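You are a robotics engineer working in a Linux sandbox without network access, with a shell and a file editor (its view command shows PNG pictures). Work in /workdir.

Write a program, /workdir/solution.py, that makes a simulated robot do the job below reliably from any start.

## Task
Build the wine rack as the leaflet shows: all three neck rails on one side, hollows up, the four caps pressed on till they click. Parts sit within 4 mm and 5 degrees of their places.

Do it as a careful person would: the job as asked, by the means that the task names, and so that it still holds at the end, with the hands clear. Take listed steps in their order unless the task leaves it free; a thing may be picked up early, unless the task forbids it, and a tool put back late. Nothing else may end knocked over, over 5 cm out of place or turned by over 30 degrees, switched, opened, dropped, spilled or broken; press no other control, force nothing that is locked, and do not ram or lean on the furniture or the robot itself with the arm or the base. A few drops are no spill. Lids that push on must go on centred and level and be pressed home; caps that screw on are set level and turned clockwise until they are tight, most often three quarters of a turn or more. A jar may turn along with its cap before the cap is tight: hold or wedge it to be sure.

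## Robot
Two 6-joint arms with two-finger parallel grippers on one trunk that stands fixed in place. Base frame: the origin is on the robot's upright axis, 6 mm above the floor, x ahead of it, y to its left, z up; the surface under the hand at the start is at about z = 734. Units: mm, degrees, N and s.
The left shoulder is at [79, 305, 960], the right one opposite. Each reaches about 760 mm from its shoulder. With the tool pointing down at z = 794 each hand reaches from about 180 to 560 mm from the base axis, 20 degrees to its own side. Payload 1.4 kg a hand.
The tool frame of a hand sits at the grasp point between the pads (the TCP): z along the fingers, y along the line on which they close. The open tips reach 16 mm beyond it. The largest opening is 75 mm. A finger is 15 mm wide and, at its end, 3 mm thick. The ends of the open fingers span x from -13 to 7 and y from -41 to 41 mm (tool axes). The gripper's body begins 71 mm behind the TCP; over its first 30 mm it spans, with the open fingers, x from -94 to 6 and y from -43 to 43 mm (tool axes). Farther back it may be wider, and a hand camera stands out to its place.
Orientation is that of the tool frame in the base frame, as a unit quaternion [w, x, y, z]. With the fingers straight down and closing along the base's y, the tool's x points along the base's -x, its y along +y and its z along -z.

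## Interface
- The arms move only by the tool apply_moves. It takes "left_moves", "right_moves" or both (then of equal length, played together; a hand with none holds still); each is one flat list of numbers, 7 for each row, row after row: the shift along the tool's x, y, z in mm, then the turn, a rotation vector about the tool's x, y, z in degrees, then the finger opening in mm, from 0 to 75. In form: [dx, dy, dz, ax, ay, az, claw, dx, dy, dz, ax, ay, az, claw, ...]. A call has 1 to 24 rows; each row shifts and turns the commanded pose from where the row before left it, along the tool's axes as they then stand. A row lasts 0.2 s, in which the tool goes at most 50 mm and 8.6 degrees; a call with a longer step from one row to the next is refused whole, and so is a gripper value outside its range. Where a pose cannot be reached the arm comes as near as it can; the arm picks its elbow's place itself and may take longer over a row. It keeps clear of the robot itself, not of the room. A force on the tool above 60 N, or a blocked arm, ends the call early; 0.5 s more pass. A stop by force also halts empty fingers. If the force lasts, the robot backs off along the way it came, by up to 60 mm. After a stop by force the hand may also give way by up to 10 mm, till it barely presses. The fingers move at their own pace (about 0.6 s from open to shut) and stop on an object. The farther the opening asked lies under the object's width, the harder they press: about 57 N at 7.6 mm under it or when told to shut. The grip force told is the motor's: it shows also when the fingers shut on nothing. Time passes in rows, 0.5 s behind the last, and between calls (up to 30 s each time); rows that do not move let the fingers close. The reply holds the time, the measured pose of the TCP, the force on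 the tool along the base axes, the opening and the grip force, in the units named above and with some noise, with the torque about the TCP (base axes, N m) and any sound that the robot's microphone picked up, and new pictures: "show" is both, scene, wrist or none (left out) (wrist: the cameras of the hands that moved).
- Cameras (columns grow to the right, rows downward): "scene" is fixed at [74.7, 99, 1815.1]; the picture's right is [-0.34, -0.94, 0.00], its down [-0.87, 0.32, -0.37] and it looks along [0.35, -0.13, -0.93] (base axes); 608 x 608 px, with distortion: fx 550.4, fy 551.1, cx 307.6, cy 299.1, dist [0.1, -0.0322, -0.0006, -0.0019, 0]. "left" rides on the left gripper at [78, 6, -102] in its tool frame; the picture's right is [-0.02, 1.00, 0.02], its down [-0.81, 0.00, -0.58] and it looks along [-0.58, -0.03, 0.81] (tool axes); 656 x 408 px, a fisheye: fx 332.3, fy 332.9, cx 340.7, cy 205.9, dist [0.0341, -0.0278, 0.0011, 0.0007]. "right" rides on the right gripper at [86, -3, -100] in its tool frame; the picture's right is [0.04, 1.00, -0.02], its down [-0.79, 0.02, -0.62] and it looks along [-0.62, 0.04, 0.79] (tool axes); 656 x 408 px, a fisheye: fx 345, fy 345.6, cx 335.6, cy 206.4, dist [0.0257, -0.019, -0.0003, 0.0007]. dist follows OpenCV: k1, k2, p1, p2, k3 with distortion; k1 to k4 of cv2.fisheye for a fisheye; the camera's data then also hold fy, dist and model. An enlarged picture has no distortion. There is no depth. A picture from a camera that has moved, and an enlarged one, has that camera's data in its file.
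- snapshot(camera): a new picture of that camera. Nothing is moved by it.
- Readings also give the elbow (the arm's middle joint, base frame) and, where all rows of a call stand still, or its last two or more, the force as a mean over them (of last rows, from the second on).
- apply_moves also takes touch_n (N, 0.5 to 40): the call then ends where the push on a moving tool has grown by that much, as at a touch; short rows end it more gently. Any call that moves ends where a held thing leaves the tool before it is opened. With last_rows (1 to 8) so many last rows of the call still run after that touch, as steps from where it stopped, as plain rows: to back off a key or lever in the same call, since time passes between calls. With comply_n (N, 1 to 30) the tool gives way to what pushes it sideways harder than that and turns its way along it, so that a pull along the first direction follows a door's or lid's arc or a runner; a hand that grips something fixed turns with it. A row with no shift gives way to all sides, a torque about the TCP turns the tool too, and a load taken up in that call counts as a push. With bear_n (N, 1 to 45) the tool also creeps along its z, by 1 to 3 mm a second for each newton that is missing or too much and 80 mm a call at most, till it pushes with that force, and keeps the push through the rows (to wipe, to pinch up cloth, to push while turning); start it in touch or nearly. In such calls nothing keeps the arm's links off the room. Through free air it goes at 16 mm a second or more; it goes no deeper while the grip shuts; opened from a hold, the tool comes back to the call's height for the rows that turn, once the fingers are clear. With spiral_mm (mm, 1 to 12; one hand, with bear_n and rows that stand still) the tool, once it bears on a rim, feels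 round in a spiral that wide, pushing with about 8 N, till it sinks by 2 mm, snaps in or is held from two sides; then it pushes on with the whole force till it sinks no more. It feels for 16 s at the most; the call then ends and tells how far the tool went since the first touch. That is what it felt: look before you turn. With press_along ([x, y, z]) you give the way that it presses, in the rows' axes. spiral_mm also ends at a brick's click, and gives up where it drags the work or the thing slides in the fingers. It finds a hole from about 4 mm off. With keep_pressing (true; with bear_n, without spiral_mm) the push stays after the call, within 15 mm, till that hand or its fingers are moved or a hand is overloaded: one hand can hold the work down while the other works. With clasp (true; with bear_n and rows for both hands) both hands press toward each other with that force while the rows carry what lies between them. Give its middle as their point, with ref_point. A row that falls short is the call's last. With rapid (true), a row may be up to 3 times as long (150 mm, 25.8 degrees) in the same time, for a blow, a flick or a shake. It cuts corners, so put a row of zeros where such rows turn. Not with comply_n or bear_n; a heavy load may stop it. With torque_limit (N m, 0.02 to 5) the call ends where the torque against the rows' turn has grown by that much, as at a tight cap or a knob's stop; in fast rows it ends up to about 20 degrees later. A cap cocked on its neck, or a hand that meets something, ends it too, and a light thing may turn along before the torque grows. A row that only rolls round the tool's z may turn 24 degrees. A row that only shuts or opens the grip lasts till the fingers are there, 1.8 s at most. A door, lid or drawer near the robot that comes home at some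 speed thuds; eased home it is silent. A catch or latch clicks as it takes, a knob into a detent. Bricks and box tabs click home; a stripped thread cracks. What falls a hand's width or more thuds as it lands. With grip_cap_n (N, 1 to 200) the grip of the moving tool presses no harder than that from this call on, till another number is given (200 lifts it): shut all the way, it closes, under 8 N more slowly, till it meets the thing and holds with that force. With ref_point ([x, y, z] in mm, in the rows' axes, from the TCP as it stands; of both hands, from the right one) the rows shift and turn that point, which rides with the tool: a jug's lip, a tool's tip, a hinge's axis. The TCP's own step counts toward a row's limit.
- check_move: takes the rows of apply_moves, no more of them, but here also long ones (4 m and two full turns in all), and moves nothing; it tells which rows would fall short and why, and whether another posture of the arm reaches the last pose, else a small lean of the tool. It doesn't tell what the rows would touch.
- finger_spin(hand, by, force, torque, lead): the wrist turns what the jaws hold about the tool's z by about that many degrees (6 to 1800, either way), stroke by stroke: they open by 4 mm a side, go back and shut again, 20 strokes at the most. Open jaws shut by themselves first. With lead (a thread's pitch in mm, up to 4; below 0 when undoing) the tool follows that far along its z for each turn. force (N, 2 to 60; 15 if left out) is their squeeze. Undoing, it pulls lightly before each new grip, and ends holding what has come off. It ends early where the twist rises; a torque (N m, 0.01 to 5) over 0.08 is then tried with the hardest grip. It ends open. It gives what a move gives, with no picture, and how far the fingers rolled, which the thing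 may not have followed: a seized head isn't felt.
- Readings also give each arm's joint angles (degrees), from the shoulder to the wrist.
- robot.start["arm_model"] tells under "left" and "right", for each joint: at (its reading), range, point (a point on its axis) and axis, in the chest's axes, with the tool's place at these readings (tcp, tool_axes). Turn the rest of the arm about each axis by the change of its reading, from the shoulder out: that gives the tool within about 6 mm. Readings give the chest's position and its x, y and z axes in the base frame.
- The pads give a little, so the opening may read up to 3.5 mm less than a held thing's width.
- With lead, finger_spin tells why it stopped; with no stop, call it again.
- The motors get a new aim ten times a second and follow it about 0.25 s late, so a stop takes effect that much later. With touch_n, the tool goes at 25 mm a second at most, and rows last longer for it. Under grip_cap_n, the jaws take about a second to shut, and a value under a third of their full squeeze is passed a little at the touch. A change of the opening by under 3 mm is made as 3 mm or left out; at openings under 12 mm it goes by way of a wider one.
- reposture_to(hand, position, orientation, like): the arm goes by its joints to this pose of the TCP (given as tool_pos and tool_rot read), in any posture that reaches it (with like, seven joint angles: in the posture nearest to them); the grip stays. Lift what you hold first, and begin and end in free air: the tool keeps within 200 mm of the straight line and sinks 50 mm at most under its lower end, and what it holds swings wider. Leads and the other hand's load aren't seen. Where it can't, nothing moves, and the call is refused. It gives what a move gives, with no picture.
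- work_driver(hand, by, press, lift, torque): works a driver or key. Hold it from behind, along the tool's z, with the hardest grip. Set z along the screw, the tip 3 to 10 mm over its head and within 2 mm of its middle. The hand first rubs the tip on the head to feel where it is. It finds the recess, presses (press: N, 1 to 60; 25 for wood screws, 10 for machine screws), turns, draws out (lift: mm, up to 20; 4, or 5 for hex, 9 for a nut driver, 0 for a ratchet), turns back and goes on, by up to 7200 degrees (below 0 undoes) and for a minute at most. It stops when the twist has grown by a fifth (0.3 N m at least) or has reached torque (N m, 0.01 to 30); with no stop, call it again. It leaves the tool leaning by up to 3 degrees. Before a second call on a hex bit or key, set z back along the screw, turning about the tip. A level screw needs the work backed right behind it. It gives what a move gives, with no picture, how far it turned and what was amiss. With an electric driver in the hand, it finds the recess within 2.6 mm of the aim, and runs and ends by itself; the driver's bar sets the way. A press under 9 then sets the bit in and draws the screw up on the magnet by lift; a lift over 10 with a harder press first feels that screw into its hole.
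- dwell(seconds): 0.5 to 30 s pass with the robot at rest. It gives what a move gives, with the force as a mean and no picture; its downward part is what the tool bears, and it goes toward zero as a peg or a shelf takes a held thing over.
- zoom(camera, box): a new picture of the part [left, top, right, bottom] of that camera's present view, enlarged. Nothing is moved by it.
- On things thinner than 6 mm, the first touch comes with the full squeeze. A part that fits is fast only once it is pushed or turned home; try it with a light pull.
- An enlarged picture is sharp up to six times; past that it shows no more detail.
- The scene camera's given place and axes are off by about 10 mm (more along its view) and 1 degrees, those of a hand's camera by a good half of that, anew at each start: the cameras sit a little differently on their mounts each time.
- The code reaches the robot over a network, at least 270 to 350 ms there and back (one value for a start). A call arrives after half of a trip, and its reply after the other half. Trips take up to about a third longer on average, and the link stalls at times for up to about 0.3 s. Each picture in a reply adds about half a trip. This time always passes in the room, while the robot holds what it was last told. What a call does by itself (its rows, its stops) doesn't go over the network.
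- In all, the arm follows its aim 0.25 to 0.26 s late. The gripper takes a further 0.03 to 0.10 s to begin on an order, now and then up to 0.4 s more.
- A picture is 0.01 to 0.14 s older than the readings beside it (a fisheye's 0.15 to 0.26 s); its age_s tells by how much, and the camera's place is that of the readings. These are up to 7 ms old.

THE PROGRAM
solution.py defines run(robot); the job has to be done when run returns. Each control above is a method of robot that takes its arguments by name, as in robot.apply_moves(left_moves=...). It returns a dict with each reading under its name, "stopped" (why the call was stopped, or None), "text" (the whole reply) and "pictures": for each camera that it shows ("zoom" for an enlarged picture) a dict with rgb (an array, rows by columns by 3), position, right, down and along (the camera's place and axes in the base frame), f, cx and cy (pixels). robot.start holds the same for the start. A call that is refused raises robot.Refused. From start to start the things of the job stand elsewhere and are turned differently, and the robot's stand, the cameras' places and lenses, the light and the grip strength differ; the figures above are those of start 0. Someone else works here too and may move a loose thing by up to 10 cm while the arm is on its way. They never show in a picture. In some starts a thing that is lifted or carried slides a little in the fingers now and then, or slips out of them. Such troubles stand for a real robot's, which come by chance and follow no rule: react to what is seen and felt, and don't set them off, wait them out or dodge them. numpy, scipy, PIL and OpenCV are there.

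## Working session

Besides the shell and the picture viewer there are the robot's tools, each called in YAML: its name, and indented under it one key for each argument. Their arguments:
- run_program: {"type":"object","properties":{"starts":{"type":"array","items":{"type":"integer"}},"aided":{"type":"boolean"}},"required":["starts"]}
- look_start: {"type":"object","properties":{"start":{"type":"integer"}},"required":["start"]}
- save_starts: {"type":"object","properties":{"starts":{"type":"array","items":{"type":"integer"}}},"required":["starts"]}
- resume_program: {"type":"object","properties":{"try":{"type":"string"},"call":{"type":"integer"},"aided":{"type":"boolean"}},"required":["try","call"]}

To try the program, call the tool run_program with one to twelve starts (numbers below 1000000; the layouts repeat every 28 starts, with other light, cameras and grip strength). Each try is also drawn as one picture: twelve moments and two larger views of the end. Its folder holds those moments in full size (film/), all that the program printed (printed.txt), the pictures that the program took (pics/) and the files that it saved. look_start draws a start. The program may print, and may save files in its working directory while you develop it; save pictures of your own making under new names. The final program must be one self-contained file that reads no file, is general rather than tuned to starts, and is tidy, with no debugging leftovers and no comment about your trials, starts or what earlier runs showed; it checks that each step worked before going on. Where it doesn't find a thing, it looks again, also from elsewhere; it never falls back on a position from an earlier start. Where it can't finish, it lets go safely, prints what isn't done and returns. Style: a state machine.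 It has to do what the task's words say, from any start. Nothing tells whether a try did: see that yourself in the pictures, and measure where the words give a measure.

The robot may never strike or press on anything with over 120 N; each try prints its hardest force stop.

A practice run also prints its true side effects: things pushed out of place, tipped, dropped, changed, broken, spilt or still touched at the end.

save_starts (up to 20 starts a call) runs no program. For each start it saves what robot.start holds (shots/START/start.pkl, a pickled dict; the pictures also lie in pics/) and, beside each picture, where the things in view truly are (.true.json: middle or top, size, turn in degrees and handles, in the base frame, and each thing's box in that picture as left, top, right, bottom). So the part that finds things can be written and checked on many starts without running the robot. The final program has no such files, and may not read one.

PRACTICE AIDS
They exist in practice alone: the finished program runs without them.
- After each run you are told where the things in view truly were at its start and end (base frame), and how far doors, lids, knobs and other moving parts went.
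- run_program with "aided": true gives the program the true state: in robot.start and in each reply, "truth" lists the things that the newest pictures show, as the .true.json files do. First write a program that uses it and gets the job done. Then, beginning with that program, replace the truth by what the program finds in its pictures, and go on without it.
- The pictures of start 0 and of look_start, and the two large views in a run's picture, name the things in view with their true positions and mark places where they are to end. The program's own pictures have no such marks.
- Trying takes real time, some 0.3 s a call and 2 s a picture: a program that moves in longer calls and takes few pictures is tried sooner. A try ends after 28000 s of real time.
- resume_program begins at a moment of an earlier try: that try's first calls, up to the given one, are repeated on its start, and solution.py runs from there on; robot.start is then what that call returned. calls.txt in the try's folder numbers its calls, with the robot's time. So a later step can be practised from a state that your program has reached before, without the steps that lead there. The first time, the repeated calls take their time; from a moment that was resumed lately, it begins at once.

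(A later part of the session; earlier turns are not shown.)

```bash
cd /workdir && grep -E 'TROUBLE|CRASH|SEARCH|END' runs/012_*/printed.txt | cut -c1-220 | head -120; wc -l src/*.py dev/*.py
```

```text
runs/012_start0/printed.txt:TROUBLE stopped in row 13 (left hand): the arm was blocked (forearm on something outside); the commanded pose is now the measured one ['reach', 'reach_for', 'travel', 'follow', 'send']
runs/012_start0/printed.txt:TROUBLE stopped in row 12 (left hand): the arm was blocked; the commanded pose is now the measured one ['reach', 'reach_for', 'travel', 'follow', 'send']
runs/012_start0/printed.txt:TROUBLE stopped in row 12 (left hand): the arm was blocked; the commanded pose is now the measured one ['reach', 'reach_for', 'travel', 'follow', 'send']
runs/012_start0/printed.txt:TROUBLE stopped in row 14 (left hand): the arm was blocked; the commanded pose is now the measured one ['reach', 'reach_for', 'travel', 'follow', 'send']
runs/012_start0/printed.txt:TROUBLE stopped in row 3 (left hand): the arm was blocked; the commanded pose is now the measured one ['reach', 'reach_for', 'travel', 'follow', 'send']
runs/012_start0/printed.txt:TROUBLE stopped in row 4 (left hand): the arm was blocked; the commanded pose is now the measured one ['reach', 'reach_for', 'travel', 'follow', 'send']
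runs/012_start0/printed.txt:TROUBLE stopped in row 3 (left hand): the arm was blocked; the commanded pose is now the measured one ['reach', 'reach_for', 'travel', 'follow', 'send']
runs/012_start0/printed.txt:TROUBLE stopped in row 5 (left hand): the arm was blocked; the commanded pose is now the measured one ['reach', 'reach_for', 'travel', 'follow', 'send']
runs/012_start0/printed.txt:TROUBLE stopped in row 4 (left hand): the arm was blocked; the commanded pose is now the measured one ['reach', 'reach_for', 'travel', 'follow', 'send']
runs/012_start0/printed.txt:TROUBLE stopped in row 4 (left hand): the arm was blocked; the commanded pose is now the measured one ['reach', 'reach_for', 'travel', 'follow', 'send']
runs/012_start0/printed.txt:END t2058 cpu136
runs/012_start14/printed.txt:TROUBLE a pose was out of reach ['slide_base', 'reach_for', 'travel', 'follow', 'send']
runs/012_start14/printed.txt:TROUBLE a pose was out of reach ['slide_base', 'reach_for', 'travel', 'follow', 'send']
runs/012_start14/printed.txt:TROUBLE a pose was out of reach ['slide_base', 'reach_for', 'travel', 'follow', 'send']
runs/012_start14/printed.txt:TROUBLE a pose was out of reach ['slide_base', 'reach_for', 'travel', 'follow', 'send']
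runs/012_start14/printed.txt:TROUBLE a pose was out of reach ['slide_base', 'reach_for', 'travel', 'follow', 'send']
runs/012_start14/printed.txt:TROUBLE a pose was out of reach ['slide_base', 'straddle', 'steer', 'move', 'send']
runs/012_start14/printed.txt:TROUBLE a pose was out of reach ['slide_base', 'straddle', 'steer', 'move', 'send']
runs/012_start14/printed.txt:TROUBLE a pose was out of reach ['slide_base', 'reach_for', 'travel', 'follow', 'send']
runs/012_start14/printed.txt:TROUBLE a pose was out of reach ['slide_base', 'straddle', 'steer', 'move', 'send']
runs/012_start14/printed.txt:TROUBLE a pose was out of reach ['slide_base', 'straddle', 'steer', 'move', 'send']
runs/012_start14/printed.txt:TROUBLE a pose was out of reach ['slide_base', 'straddle', 'steer', 'move', 'send']
runs/012_start14/printed.txt:TROUBLE a pose was out of reach ['slide_base', 'straddle', 'steer', 'move', 'send']
runs/012_start14/printed.txt:END t377 cpu45
runs/012_start17/printed.txt:TROUBLE a pose was out of reach ['grasp', 'straddle', 'steer', 'move', 'send']
runs/012_start17/printed.txt:TROUBLE a pose was out of reach ['carry', 'travel', 'follow', 'send']
runs/012_start17/printed.txt:TROUBLE a pose was out of reach ['carry', 'travel', 'follow', 'send']
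runs/012_start17/printed.txt:TROUBLE a pose was out of reach ['carry', 'travel', 'follow', 'send']
runs/012_start17/printed.txt:TROUBLE a pose was out of reach ['carry', 'travel', 'follow', 'send']
runs/012_start17/printed.txt:TROUBLE a pose was out of reach ['carry', 'travel', 'follow', 'send']
runs/012_start17/printed.txt:TROUBLE a pose was out of reach ['carry', 'travel', 'follow', 'send']
runs/012_start17/printed.txt:TROUBLE a pose was out of reach ['carry', 'travel', 'follow', 'send']
runs/012_start17/printed.txt:TROUBLE a pose was out of reach ['carry', 'travel', 'follow', 'send']
runs/012_start17/printed.txt:TROUBLE a pose was out of reach ['carry', 'travel', 'follow', 'send']
runs/012_start17/printed.txt:TROUBLE a pose was out of reach ['carry', 'travel', 'follow', 'send']
runs/012_start17/printed.txt:TROUBLE a pose was out of reach ['carry', 'travel', 'follow', 'send']
runs/012_start17/printed.txt:END t562 cpu74
runs/012_start19/printed.txt:TROUBLE a pose was out of reach ['grasp', 'straddle', 'steer', 'move', 'send']
runs/012_start19/printed.txt:TROUBLE a pose was out of reach ['grasp', 'straddle', 'steer', 'move', 'send']
runs/012_start19/printed.txt:TROUBLE a pose was out of reach ['grasp', 'straddle', 'steer', 'move', 'send']
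runs/012_start19/printed.txt:TROUBLE a pose was out of reach ['grasp', 'straddle', 'steer', 'move', 'send']
runs/012_start19/printed.txt:TROUBLE a pose was out of reach ['grasp', 'straddle', 'steer', 'move', 'send']
runs/012_start19/printed.txt:TROUBLE a pose was out of reach ['grasp', 'straddle', 'steer', 'move', 'send']
runs/012_start19/printed.txt:TROUBLE a pose was out of reach ['grasp', 'straddle', 'steer', 'move', 'send']
runs/012_start19/printed.txt:TROUBLE a pose was out of reach ['grasp', 'straddle', 'steer', 'move', 'send']
runs/012_start19/printed.txt:TROUBLE a pose was out of reach ['grasp', 'straddle', 'steer', 'move', 'send']
runs/012_start19/printed.txt:TROUBLE a pose was out of reach ['grasp', 'straddle', 'steer', 'move', 'send']
runs/012_start19/printed.txt:TROUBLE a pose was out of reach ['grasp', 'straddle', 'steer', 'move', 'send']
runs/012_start19/printed.txt:TROUBLE a pose was out of reach ['grasp', 'straddle', 'steer', 'move', 'send']
runs/012_start19/printed.txt:END t378 cpu63
runs/012_start23/printed.txt:TROUBLE no part can be brought to its place ['choose']
runs/012_start23/printed.txt:TROUBLE the upright does not go on ['insert']
runs/012_start23/printed.txt:TROUBLE stopped in row 6 (left hand): the arm was blocked; the commanded pose is now the measured one ['reach', 'reach_for', 'travel', 'follow', 'send']
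runs/012_start23/printed.txt:TROUBLE stopped in row 3 (left hand): the arm was blocked; the commanded pose is now the measured one ['reach', 'reach_for', 'travel', 'follow', 'send']
runs/012_start23/printed.txt:TROUBLE stopped in row 5 (left hand): the arm was blocked; the commanded pose is now the measured one ['reach', 'reach_for', 'travel', 'follow', 'send']
runs/012_start23/printed.txt:TROUBLE stopped in row 3 (left hand): the arm was blocked; the commanded pose is now the measured one ['reach', 'reach_for', 'travel', 'follow', 'send']
runs/012_start23/printed.txt:TROUBLE stopped in row 5 (left hand): the arm was blocked; the commanded pose is now the measured one ['reach', 'reach_for', 'travel', 'follow', 'send']
runs/012_start23/printed.txt:TROUBLE stopped in row 3 (left hand): the arm was blocked (forearm on something outside); the commanded pose is now the measured one ['reach', 'reach_for', 'travel', 'follow', 'send']
runs/012_start23/printed.txt:END t1805 cpu158
runs/012_start6/printed.txt:TROUBLE a pose was out of reach ['slide_base', 'reach_for', 'travel', 'follow', 'send']
runs/012_start6/printed.txt:TROUBLE a pose was out of reach ['reach', 'park', 'travel', 'follow', 'send']
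runs/012_start6/printed.txt:TROUBLE a pose was out of reach ['reach', 'park', 'travel', 'follow', 'send']
runs/012_start6/printed.txt:TROUBLE a pose was out of reach ['reach', 'park', 'travel', 'follow', 'send']
runs/012_start6/printed.txt:TROUBLE stopped in row 11 (right hand): the held thing left the tool; the commanded pose is now the measured one ['carry', 'travel', 'follow', 'send']
runs/012_start6/printed.txt:SEARCH #181 done 1 t546 
runs/012_start6/printed.txt:TROUBLE stopped in row 14 (left hand): the arm was blocked; the commanded pose is now the measured one ['reach', 'reach_for', 'travel', 'follow', 'send']
runs/012_start6/printed.txt:TROUBLE stopped in row 3 (left hand): the arm was blocked (forearm on something outside); the commanded pose is now the measured one ['reach', 'reach_for', 'travel', 'follow', 'send']
runs/012_start6/printed.txt:TROUBLE stopped in row 19 (left hand): the arm was blocked (forearm on something outside); the commanded pose is now the measured one ['reach', 'reach_for', 'travel', 'follow', 'send']
runs/012_start6/printed.txt:TROUBLE stopped in row 3 (left hand): the arm was blocked; the commanded pose is now the measured one ['reach', 'reach_for', 'travel', 'follow', 'send']
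runs/012_start6/printed.txt:TROUBLE stopped in row 13 (left hand): the arm was blocked; the commanded pose is now the measured one ['reach', 'reach_for', 'travel', 'follow', 'send']
runs/012_start6/printed.txt:TROUBLE stopped in row 4 (left hand): the arm was blocked; the commanded pose is now the measured one ['reach', 'reach_for', 'travel', 'follow', 'send']
runs/012_start6/printed.txt:TROUBLE stopped in row 3 (left hand): the arm was blocked; the commanded pose is now the measured one ['reach', 'reach_for', 'travel', 'follow', 'send']
runs/012_start6/printed.txt:END t1472 cpu159
runs/012_start8/printed.txt:TROUBLE stopped in row 3 (left hand): the arm was blocked; the commanded pose is now the measured one ['set_down', 'steer', 'move', 'send']
runs/012_start8/printed.txt:TROUBLE stopped in row 5 (left hand): the arm was blocked (forearm on something outside); the commanded pose is now the measured one ['set_down', 'steer', 'move', 'send']
runs/012_start8/printed.txt:TROUBLE stopped in row 5 (left hand): the arm was blocked (forearm on something outside); the commanded pose is now the measured one ['carry', 'travel', 'follow', 'send']
runs/012_start8/printed.txt:TROUBLE stopped in row 6 (left hand): the arm was blocked; the commanded pose is now the measured one ['carry', 'travel', 'follow', 'send']
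runs/012_start8/printed.txt:TROUBLE stopped in row 7 (left hand): the force on the tool passed its limit at 60 N (the readings are from after the stop); the commanded pose is now the measured one ['set_down', 'steer', 'm
runs/012_start8/printed.txt:TROUBLE stopped in row 4 (left hand): the arm was blocked (forearm on something outside); the commanded pose is now the measured one ['set_down', 'steer', 'move', 'send']
runs/012_start8/printed.txt:TROUBLE stopped in row 4 (left hand): the arm was blocked (forearm on something outside); the commanded pose is now the measured one ['carry', 'travel', 'follow', 'send']
runs/012_start8/printed.txt:TROUBLE stopped in row 5 (left hand): the arm was blocked (forearm on something outside); the commanded pose is now the measured one ['carry', 'travel', 'follow', 'send']
runs/012_start8/printed.txt:TROUBLE stopped in row 5 (left hand): the arm was blocked (forearm on something outside); the commanded pose is now the measured one ['carry', 'travel', 'follow', 'send']
runs/012_start8/printed.txt:TROUBLE stopped in row 6 (left hand): the arm was blocked (forearm on something outside); the commanded pose is now the measured one ['carry', 'travel', 'follow', 'send']
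runs/012_start8/printed.txt:TROUBLE stopped in row 6 (left hand): the force on the tool passed its limit at 60 N (the readings are from after the stop); the commanded pose is now the measured one ['set_down', 'steer', 'm
runs/012_start8/printed.txt:TROUBLE stopped in row 4 (left hand): the force on the tool passed its limit at 60 N (the readings are from after the stop); the commanded pose is now the measured one ['set_down', 'steer', 'm
runs/012_start8/printed.txt:END t588 cpu58
    18 src/00_head.py
   141 src/10_geometry.py
   167 src/20_shapes.py
   118 src/30_view.py
   315 src/40_world.py
   194 src/50_find.py
   379 src/60_plan.py
    84 src/70_arms.py
   249 src/80_job.py
    32 dev/ba0.py
    14 dev/build.py
    87 dev/debug_tail.py
   160 dev/fit0.py
   213 dev/head2.py
    26 dev/kin.py
    13 dev/mont.py
    22 dev/probe_head.py
    25 dev/rt.py
  1681 dev/sol.py
  1770 dev/soldbg.py
    24 dev/t1.py
    47 dev/t10.py
    29 dev/t11.py
    19 dev/t12.py
    20 dev/t13.py
    31 dev/t14.py
     3 dev/t15.py
    12 dev/t16.py
    17 dev/t17.py
     9 dev/t18.py
    14 dev/t19.py
    19 dev/t2.py
    16 dev/t3.py
    21 dev/t4.py
    29 dev/t5.py
    36 dev/t6.py
    12 dev/t7.py
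    10 dev/t8.py
    17 dev/t9.py
    38 dev/tools.py
  6131 total
```

```bash
cd /workdir && cat src/00_head.py src/10_geometry.py src/20_shapes.py src/30_view.py
```

```text
"""Builds the wine rack of the leaflet with two soft arms and their hand cameras.

Outlines of the parts are fitted to the hand cameras' pictures. One Kalman filter holds
the places of all parts together with the errors of the arms' own readings, so every
picture sharpens both. A state machine (Job) works through the leaflet part by part.
Units are mm, degrees and N; poses are 4 x 4 matrices in the robot's base frame.
"""
import copy
import itertools
from dataclasses import dataclass
from functools import cached_property

import cv2
import numpy as np
from scipy import ndimage
from scipy.optimize import linear_sum_assignment
from scipy.sparse.csgraph import dijkstra
from scipy.spatial.transform import Rotation
# ---------------------------------------------------------------- rigid motions

X, Y, Z = np.eye(3)
RAD = np.pi / 180
inv = np.linalg.inv


def norm(v):
    return np.linalg.norm(v, axis=-1)


def unit(v):
    return v / (norm(v)[..., None] + 1e-12)


def wrap(angle):
    return (angle + 180) % 360 - 180


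def shift(x=0., y=0., z=0.):
    """Translation; arrays give a stack of poses."""
    p = np.stack(np.broadcast_arrays(x, y, z), -1)
    T = np.tile(np.eye(4), p.shape[:-1] + (1, 1))
    T[..., :3, 3] = p
    return T


def turn(axis, angle):
    """Rotation about 'x', 'y' or 'z'; an array of angles gives a stack of poses."""
    i, j = {'x': (1, 2), 'y': (2, 0), 'z': (0, 1)}[axis]
    c, s = np.cos(np.radians(angle)), np.sin(np.radians(angle))
    T = np.tile(np.eye(4), np.shape(angle) + (1, 1))
    T[..., i, i], T[..., i, j], T[..., j, i], T[..., j, j] = c, -s, s, c
    return T


def twist(v):
    """Pose from a shift and a rotation vector."""
    T = shift(*v[:3])
    T[:3, :3] = Rotation.from_rotvec(v[3:], degrees=True).as_matrix()
    return T


def untwist(T):
    return np.r_[T[:3, 3], Rotation.from_matrix(T[:3, :3]).as_rotvec(degrees=True)]


def carry(T, points):
    """The points moved by a pose, or by each of a stack of poses."""
    origin = T[:3, 3] if T.ndim == 2 else T[..., None, :3, 3]
    return np.asarray(points, float) @ np.swapaxes(T[..., :3, :3], -1, -2) + origin


def between(a, b, step):
    """Poses on the straight way from a (left out) to b, at most step mm or step / 5 degrees apart."""
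    motion = untwist(inv(a) @ b)
    n = int(max(norm(motion[:3]), 5 * norm(motion[3:])) / step) + 1
    return [a @ twist(motion * (i + 1) / n) for i in range(n)]


def heading(T):
    return np.degrees(np.arctan2(T[..., 1, 0], T[..., 0, 0]))


def scaled(T, scale):
    return shift(*(scale - 1) * T[:3, 3]) @ T


def adjoint(T):
    """Maps a small motion in the frame T (mm, degrees) to a screw of the base frame."""
    R, A = T[:3, :3], np.zeros((6, 6))
    A[:3, :3], A[3:, 3:] = R, R * RAD
    A[:3, 3:] = np.cross(T[:3, 3], R.T).T * RAD
    return A


def grid(*axes):
    """All combinations of the given values, as one flat array for each axis."""
    return [a.ravel() for a in np.meshgrid(*axes, indexing='ij')]


# ---------------------------------------------------------------- arm kinematics

SIDES = {'left': 1, 'right': -1}
FOOT = {side: np.array([60., 300 * sign, 960]) for side, sign in SIDES.items()}
SHOULDER, UPPER_ARM, FOREARM, CRANK, WRIST = 20., 264., 252.24, 13.76, 74.
TOOL = np.array([44., 0, 166.3])
JOINT_LOW = np.array([-148., -88, 27, -88, -88, -118])
JOINT_HIGH = np.array([148., 118, 175, 88, 88, 118])
LINK_WEIGHTS = np.array([13.7, 9.8, 4.9, 9.8])
JOINT_TRAVEL = np.array([7, 7, 6, 4, 3, 2])     # about how many mm a degree of each joint moves the hand


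def joints_for(side, T):
    """Joint angles that put the tool at T; NaN where the arm is too short."""
    wrist = T[..., :3, 3] - T[..., :3, :3] @ TOOL - FOOT[side]
    azimuth = np.degrees(np.arctan2(wrist[..., 1], wrist[..., 0]))
    L = turn('z', -azimuth) @ T
    pitch = np.arctan2(L[..., 0, 2], L[..., 2, 2]) % (2 * np.pi)
    c, s = np.cos(pitch), np.sin(pitch)
    sway = np.arcsin(np.clip(L[..., 1, 2], -1, 1))
    roll = np.arctan2(s * L[..., 2, 1] - c * L[..., 0, 1], c * L[..., 0, 0] - s * L[..., 2, 0])
    r, z = norm(wrist[..., :2]) - SHOULDER - WRIST * s, wrist[..., 2] - WRIST * c
    cosine = (r * r + z * z - UPPER_ARM ** 2 - FOREARM ** 2) / (2 * UPPER_ARM * FOREARM)
    bend = np.arccos(np.where(np.abs(cosine) <= 1, cosine, np.nan))
    lift = np.arctan2(r, z) - np.arctan2(FOREARM * np.sin(bend), UPPER_ARM + FOREARM * np.cos(bend))
    elbow = bend + CRANK * RAD
    return np.degrees(np.stack([azimuth * RAD, lift, elbow, pitch - lift - elbow, -sway, roll], -1))


def links_at(side, q):
    """The frames of the six joints and of the tool for the joint angles q."""
    q = np.moveaxis(q, -1, 0)
    steps = [shift(*FOOT[side]) @ turn('z', q[0]), shift(SHOULDER) @ turn('y', q[1]),
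             shift(z=UPPER_ARM) @ turn('y', q[2] - CRANK), shift(z=FOREARM) @ turn('y', q[3] + CRANK),
             shift(z=WRIST) @ turn('x', q[4]), turn('z', q[5]), shift(*TOOL)]
    return list(itertools.accumulate(steps, np.matmul))


def joint_axes(links):
    """A point on the axis of each joint, and the directions of these axes."""
    return (np.array([T[..., :3, 3] for T in links[:6]]),
            np.array([T[..., :3, i] for T, i in zip(links, (2, 1, 1, 1, 0, 2))]))


def weight_torques(side, q):
    """What the arm's own weight puts on joints 2 to 5, in N m."""
    points, axes = joint_axes(links_at(side, q))
    masses = np.array([points[1:3].mean(0), points[2:4].mean(0), points[4], points[4] + 60 * axes[5]])
    levers = [np.cross(masses[j - 1:] - points[j], axes[j])[..., 2] / 1000 for j in range(1, 5)]
    return np.stack([np.tensordot(LINK_WEIGHTS[j:], lever, 1) for j, lever in enumerate(levers)], -1)


def joint_room(q):
    """Degrees left to the nearest joint limit; negative if out of reach."""
    return np.nan_to_num(np.minimum(q - JOINT_LOW, JOINT_HIGH - q).min(-1), nan=-90)


def tool_pose(x, y, z, yaw=0., tilt=0.):
    """Fingers down, the camera looking toward yaw, then the tips swung that way by tilt."""
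    return shift(x, y, z) @ turn('z', yaw) @ turn('y', 180 - tilt)
# ---------------------------------------------------------------- shapes
# An edge is sampled in short pieces: [middle, direction times length, normal, normal].
# The normals are those of the two faces that meet there, times the faces' widths.

def straight_edge(a, b, normal_1, normal_2, step=6):
    a, b = np.asarray(a, float), np.asarray(b, float)
    n = max(1, round(norm(b - a) / step))
    return [[a + (i + .5) / n * (b - a), (b - a) / n, normal_1, normal_2] for i in range(n)]


def round_edge(centre, radius, normal_1, normal_2, n=18):
    """A level circle; its normals are given as (outward, upward)."""
    spokes = turn('z', np.arange(n) * 360 / n)[:, :3, 0]
    return [[centre + radius * u, np.cross(Z, u) * 2 * np.pi * radius / n,
             normal_1[0] * u + normal_1[1] * Z, normal_2[0] * u + normal_2[1] * Z] for u in spokes]


def outside(excess):
    """Signed distance to a box, from a point's excess over it along each axis."""
    return norm(np.maximum(excess, 0)) + np.minimum(excess.max(-1), 0)


class Bar:
    """A flat-bottomed solid along x whose top follows the heights zs."""

    def __init__(self, xs, zs, width):
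        self.xs, self.zs = np.array(xs, float), np.array(zs, float)
        self.low = np.array([xs[0], -width / 2, 0])
        self.high = np.array([xs[-1], width / 2, max(zs)])
        corners = np.c_[np.r_[xs[0], xs, xs[-1]], np.zeros(len(xs) + 2), np.r_[0, zs, 0]]
        sides = np.roll(corners, -1, 0) - corners
        normals, half = np.cross(sides, Y), width / 2 * Y
        self.edges = []
        for i, (corner, side, normal) in enumerate(zip(corners, sides, normals)):
            for out in (half, -half):
                self.edges += straight_edge(corner + out, corner + side + out,
                                            unit(normal) * width, unit(out) * min(zs))
            if unit(normal) @ unit(normals[i - 1]) < .85:
                self.edges += straight_edge(corner - half, corner + half, unit(normal) * min(zs),
                                            unit(normals[i - 1]) * min(zs), 4 + width / 100)

    def hides(self, points, rays, reach):
        a, b = (self.low - points) / rays, (self.high - points) / rays
        enter = np.maximum(np.minimum(a, b).max(1), 1)
        leave = np.minimum(np.maximum(a, b).min(1), reach)
        hit = enter < leave
        inner = points[hit, None] + rays[hit, None] * np.linspace(enter[hit], leave[hit], 9).T[..., None]
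        hit[hit] = (inner[..., 2] < np.interp(inner[..., 0], self.xs, self.zs)).any(1)
        return hit

    def distance(self, points):
        return outside(np.maximum(self.low - points, points - self.high))


class Rod:
    """An upright round solid with a profile of (radius, height) that narrows at the top."""

    def __init__(self, profile, x=0, y=0, facets=24):
        self.axis, profile = np.array([x, y, 0.]), np.array(profile, float)
        (self.radius, self.bottom), self.shoulder, self.top = profile[0], profile[1, 1], profile[-1, 1]
        sides = np.diff(profile, axis=0)
        normals = np.vstack([[0, -20], np.c_[sides[:, 1], -sides[:, 0]], [0, profile[-1, 0]]])
        self.edges = []
        for (radius, z), below, above in zip(profile, normals, normals[1:]):
            self.edges += round_edge(self.axis + z * Z, radius, below, above)
        for a, b, normal in zip(profile, profile[1:], unit(normals[1:]) / 100):
            for angle in np.arange(facets) * 360 / facets:
                here, before, after = (np.array([turn('z', angle + k * 180 / facets)[:3, 0], Z])
                                       for k in (0, -1, 1))
                self.edges += straight_edge(self.axis + a @ here, self.axis + b @ here,
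                                            normal @ before, normal @ after, 5)

    def hides(self, points, rays, reach):
        points = points - self.axis
        a, b = (self.bottom - points[:, 2]) / rays[:, 2], (self.shoulder - points[:, 2]) / rays[:, 2]
        enter, leave = np.maximum(np.minimum(a, b), .7), np.minimum(np.maximum(a, b), reach)
        nearest = np.clip(-(points * rays)[:, :2].sum(1) / (rays ** 2)[:, :2].sum(1), enter, leave)
        return (enter < leave) & (norm((points + rays * nearest[:, None])[:, :2]) < .98 * self.radius)

    def distance(self, points):
        z = points[..., 2]
        return outside(np.stack([norm((points - self.axis)[..., :2]) - self.radius,
                                 np.maximum(self.bottom - z, z - self.top)], -1))


class Shape:
    """A part at its nominal size; the origin is the middle of its underside."""

    def __init__(self, size, solids, holes=()):
        self.size, self.solids = np.array(size, float), solids
        self.box = np.transpose(grid((-.5, .5), (-.5, .5), (0, 1))) * size
        rims = [round_edge(np.array([x, 0, size[2] - 1.2]), 6.2, (0, 8), (0, 8)) for x in holes]
        self.edges = np.concatenate([solid.edges for solid in solids] + rims)


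PEG_X, PEG_Y, PEG_RADIUS, PEG_LENGTH = 112., 80., 6., 58.
BOARD, RAIL, SLEEVE, TIE, CAP = 18., 34., 70., 12., 22.
CORNERS = [(i * PEG_X, j * PEG_Y) for i in (-1, 1) for j in (-1, 1)]


def peg(foot, x=0, y=0):
    top = foot + PEG_LENGTH
    return Rod([(PEG_RADIUS, foot), (PEG_RADIUS, top - 1.8), (PEG_RADIUS - 1.8, top)], x, y)


def rail(radius, depth):
    """A rail with two round hollows of this radius and depth."""
    x = radius * np.sin(np.linspace(-1, 1, 11) * np.arccos(1 - depth / radius))
    z = RAIL - depth + radius - np.sqrt(radius ** 2 - x ** 2)
    bar = Bar(np.r_[-130, x - 50, x + 50, 130], np.r_[RAIL, z, z, RAIL], 22)
    return Shape((260, 22, RAIL), [bar], (-PEG_X, PEG_X))


SHAPES = {
    'base': Shape((270, 194, BOARD + PEG_LENGTH), [Bar((-134.5, 134.5), (17.5, 17.5), 193)]
                  + [peg(BOARD, x, y) for x, y in CORNERS]),
    'neck rail': rail(17, 10),
    'bottle rail': rail(40, 16),
    'upright': Shape((22, 22, SLEEVE + PEG_LENGTH),
                     [Rod([(10.9, 0), (10.9, SLEEVE - 1), (9.9, SLEEVE)]), peg(SLEEVE)]),
    'side tie': Shape((194, 22, TIE), [Bar((-97, 97), (TIE, TIE), 22)], (-PEG_Y, PEG_Y)),
    'cap': Shape((26, 26, CAP), [Rod([(12.9, 0), (12.9, 15.5), (6, CAP)])]),
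}
RAILS = ('neck rail', 'bottle rail')
BARS, ROUND = (*RAILS, 'side tie'), ('upright', 'cap')
KIT = {'base': 1, 'neck rail': 3, 'bottle rail': 3, 'upright': 8, 'side tie': 2, 'cap': 4}


@dataclass(eq=False)
class Seat:
    """A place in the rack: its pose in the base's frame, and how far the pegs stand above that."""
    kind: str
    anchor: np.ndarray
    depth: float
    part: object = None


def leaflet():
    """The steps of the leaflet in their order, each a list of seats."""
    steps, stub = [], PEG_LENGTH - RAIL
    for z in BOARD + (RAIL + SLEEVE) * np.arange(3):
        steps.append([Seat(kind, shift(0, y, z), PEG_LENGTH) for kind, y in zip(RAILS, (-PEG_Y, PEG_Y))])
        steps.append([Seat('upright', shift(x, y, z + RAIL), stub) for x, y in CORNERS])
    steps[-1] = [Seat('side tie', shift(x, 0, z + RAIL) @ turn('z', 90), stub) for x in (-PEG_X, PEG_X)]
    return steps + [[Seat('cap', shift(x, y, z + RAIL + TIE), stub - TIE) for x, y in CORNERS]]


# The shelf and the pedestals that the arms stand on.
SHELF, SHELF_PLACE = Bar((-140, 156), (60, 60), 920), np.array([0, 0, 812.])
PEDESTALS = [Rod([(60, 872), (60, 1020)], *foot[:2]) for foot in FOOT.values()]
LINK_RADIUS = 42.

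# Cross-sections of a finger in the tool frame: z, front x, rear x, thickness.
FINGER = np.array([[16, 6, -5, 3], [-13.8, 6, -27, 8], [-52, 6, -56, 24], [-90, 6, -80, 26]])


def finger_corners(sign, gap):
    """For each cross-section: inner front, inner rear, outer rear and outer front corner."""
    return np.array([[(x, sign * (gap / 2 + y), z) for x, y in ((front, 0), (rear, 0), (rear, thick), (front, thick))]
                     for z, front, rear, thick in FINGER])


def finger_edges(gap):
    """The edges that bound the fingers as their own camera sees them."""
    lines = np.array([[(5.6, 2.39, 16), (5.72, 7.67, -13.8)], [(5.72, 7.67, -13.8), (5.9, 19.35, -42)],
                      [(-2.9, -.71, 16), (-55.2, 2.47, -42)]]) + gap / 2 * Y
    return np.concatenate([straight_edge(a, b, X, -X, 3)[1:-1] for a, b in np.r_[lines, lines * (1, -1, 1)]])
# ---------------------------------------------------------------- pictures

def read_pose(reply, side):
    T = shift(*reply[side + '_tool_pos'])
    T[:3, :3] = Rotation.from_quat(np.roll(reply[side + '_tool_rot'], -1)).as_matrix()
    return T


class View:
    """A picture of a hand camera, with the hand's readings at that time."""

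    def __init__(self, side, picture, reply):
        self.side, self.rgb = side, picture['rgb']
        self.reading, self.gap = read_pose(reply, side), reply[side + '_finger_gap']
        self.focal = np.array([picture['f'], picture.get('fy', picture['f'])])
        self.centre = np.array([picture['cx'], picture['cy']])
        self.size = np.array(self.rgb.shape[1::-1])
        self.fisheye = np.r_[picture['dist'][::-1], 1] if picture.get('model') == 'fisheye' else None
        self.pose = shift(*picture['position'])
        self.pose[:3, :3] = Rotation.from_matrix(
            np.c_[picture['right'], picture['down'], picture['along']]).as_matrix()
        self.open = np.ones(self.rgb.shape[:2], bool)
        self.bare = None

    def pixels(self, points):
        """Where points of the camera's frame show in the picture."""
        if self.fisheye is None:
            return points[..., :2] / np.maximum(points[..., 2:], 1) * self.focal + self.centre
        r = norm(points[..., :2]) + 1e-9
        angle = np.minimum(np.arctan2(r, points[..., 2]), 1.5)
        stretch = angle * np.polyval(self.fisheye, angle ** 2) / r
        return points[..., :2] * stretch[..., None] * self.focal + self.centre

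    def project(self, points):
        return self.pixels(carry(inv(self.pose), points))

    def lookup(self, image, uv, *layer):
        """Values of a map over the picture at the pixels uv; zero outside."""
        inside = ((uv >= 0) & (uv <= self.size - 1)).all(-1)
        i = np.clip(uv + .5, 0, self.size - 1).astype(int)
        return image[(*layer, i[..., 1], i[..., 0])] * inside

    def mask_hand(self, mount):
        """Closes the pixels that show the hand itself or lie outside the lens."""
        closed = np.zeros(self.open.shape, np.uint8)
        half = max(45, self.gap / 2 + 27)
        pieces = [np.transpose(grid((6, -90), (-half, half), (-62, -95)))]
        for sign in (-1, 1):
            corners = finger_corners(sign, self.gap)
            pieces += [corners[i:i + 2].reshape(-1, 3) for i in range(3)]
        for corners in pieces:
            points = np.linspace(corners[:, None], corners[None], 5).reshape(-1, 3)
            uv = np.clip(self.pixels(carry(inv(mount), points)), -2e4, 2e4)
            cv2.fillConvexPoly(closed, cv2.convexHull(uv.round().astype(np.int32)), 1)
        if self.fisheye is not None:
            regions, _ = ndimage.label(self.rgb.max(2) < 6)
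            closed[np.isin(regions, regions[[0, 0, -1, -1], [0, -1, 0, -1]]) & (regions > 0)] = 1
        self.open = cv2.distanceTransform(1 - closed, cv2.DIST_L2, 3) > self.focal[0] / 85
        self.open[:3] = self.open[-3:] = self.open[:, :3] = self.open[:, -3:] = False

    @cached_property
    def colour(self):
        """Brightness and two colour differences, weighted for finding edges."""
        r, g, b = np.moveaxis(self.rgb.astype(np.float32), 2, 0)
        return np.dstack([.35 * r + .5 * g + .15 * b, 1.5 * (r - g), .7 * (g - b)])

    @cached_property
    def redness(self):
        smooth = cv2.GaussianBlur(self.rgb.astype(np.float32), (0, 0), .8) + 6
        return np.log(smooth[..., 0] / smooth[..., 1])

    @cached_property
    def edge_maps(self):
        """How well each pixel lies on an edge of each of 8 directions: sharp, and smeared."""
        smooth = cv2.GaussianBlur(self.colour, (0, 0), .7)
        gx, gy = cv2.Sobel(smooth, -1, 1, 0) / 8, cv2.Sobel(smooth, -1, 0, 1) / 8
        xx, xy, yy = (gx * gx).sum(2), (gx * gy).sum(2), (gy * gy).sum(2)
        sharp, smeared, width = [], [], max(2, self.focal[0] / 250)
        for c, s in turn('z', np.arange(8) * 22.5)[:, :2, 0].astype(np.float32):
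            along = np.abs(c * c * xx + 2 * c * s * xy + s * s * yy)
            edge = np.maximum(np.sqrt(np.abs(xx + yy - along)) - 1.5 * np.sqrt(along), 0) ** 2
            edge = (255 * edge / (edge + 16)).astype(np.uint8) * self.open
            sharp.append(edge)
            smeared.append(cv2.GaussianBlur(cv2.dilate(cv2.blur(edge, (2, 2)), np.ones((5, 5))), (0, 0), width))
        return np.array(sharp), np.array(smeared)

    def edge_support(self, uv, direction, smeared=False):
        layer = np.round(np.arctan2(direction[..., 1], direction[..., 0]) * 8 / np.pi).astype(int) % 8
        return self.lookup(self.edge_maps[smeared], uv, layer) / 255

    def edges_across(self, uv, direction, reach, keep=5):
        """The clearest edges on a line across each outline piece: offsets, and trust from 0 to 1."""
        normal = direction[:, ::-1] * (-1, 1)
        steps = np.arange(-reach - 2, reach + 2.1, .5)
        line = uv[:, None] + steps[:, None] * normal[:, None]
        spacing = max(1, self.focal[0] / 500)
        profile = np.mean([cv2.remap(self.colour, (line + k * spacing * direction[:, None]).astype(np.float32), None,
                                     cv2.INTER_CUBIC, borderMode=cv2.BORDER_REPLICATE) for k in range(-2, 3)], 0)
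        slope = 2 * norm(ndimage.gaussian_filter1d(profile, 1.4, axis=1, order=1))
        before, here, after = slope[:, 3:-5], slope[:, 4:-4], slope[:, 5:-3]
        peak = (here > before) & (here >= after) & (here > 1.5)
        offset = steps[4:-4] + peak * .25 * (before - after) / np.minimum(before - 2 * here + after, -1e-6)
        best = np.argsort(-(peak * here), axis=1)[:, :keep]
        trust = peak * here ** 2 / (here ** 2 + 20)
        return np.take_along_axis(offset, best, 1), np.take_along_axis(trust, best, 1)


def visible_pieces(edges, eyes, focal):
    """Which edge pieces show from each eye (in the shape's frame), and which of them bound it."""
    a, b = (eyes @ edges[:, k].T - (edges[:, 0] * edges[:, k]).sum(1) for k in (2, 3))
    bounding = a * b < 0
    return bounding | (np.minimum(a, b) * focal > 2.5 * (eyes ** 2).sum(-1)[..., None]), bounding


def hidden_by(solids, eye, points):
    """Which points lie behind the solids, all in the solids' frame."""
    rays, reach = unit(eye - points) + 1e-9, norm(eye - points)
    return np.any([solid.hides(points, rays, reach) for solid in solids], 0)
```

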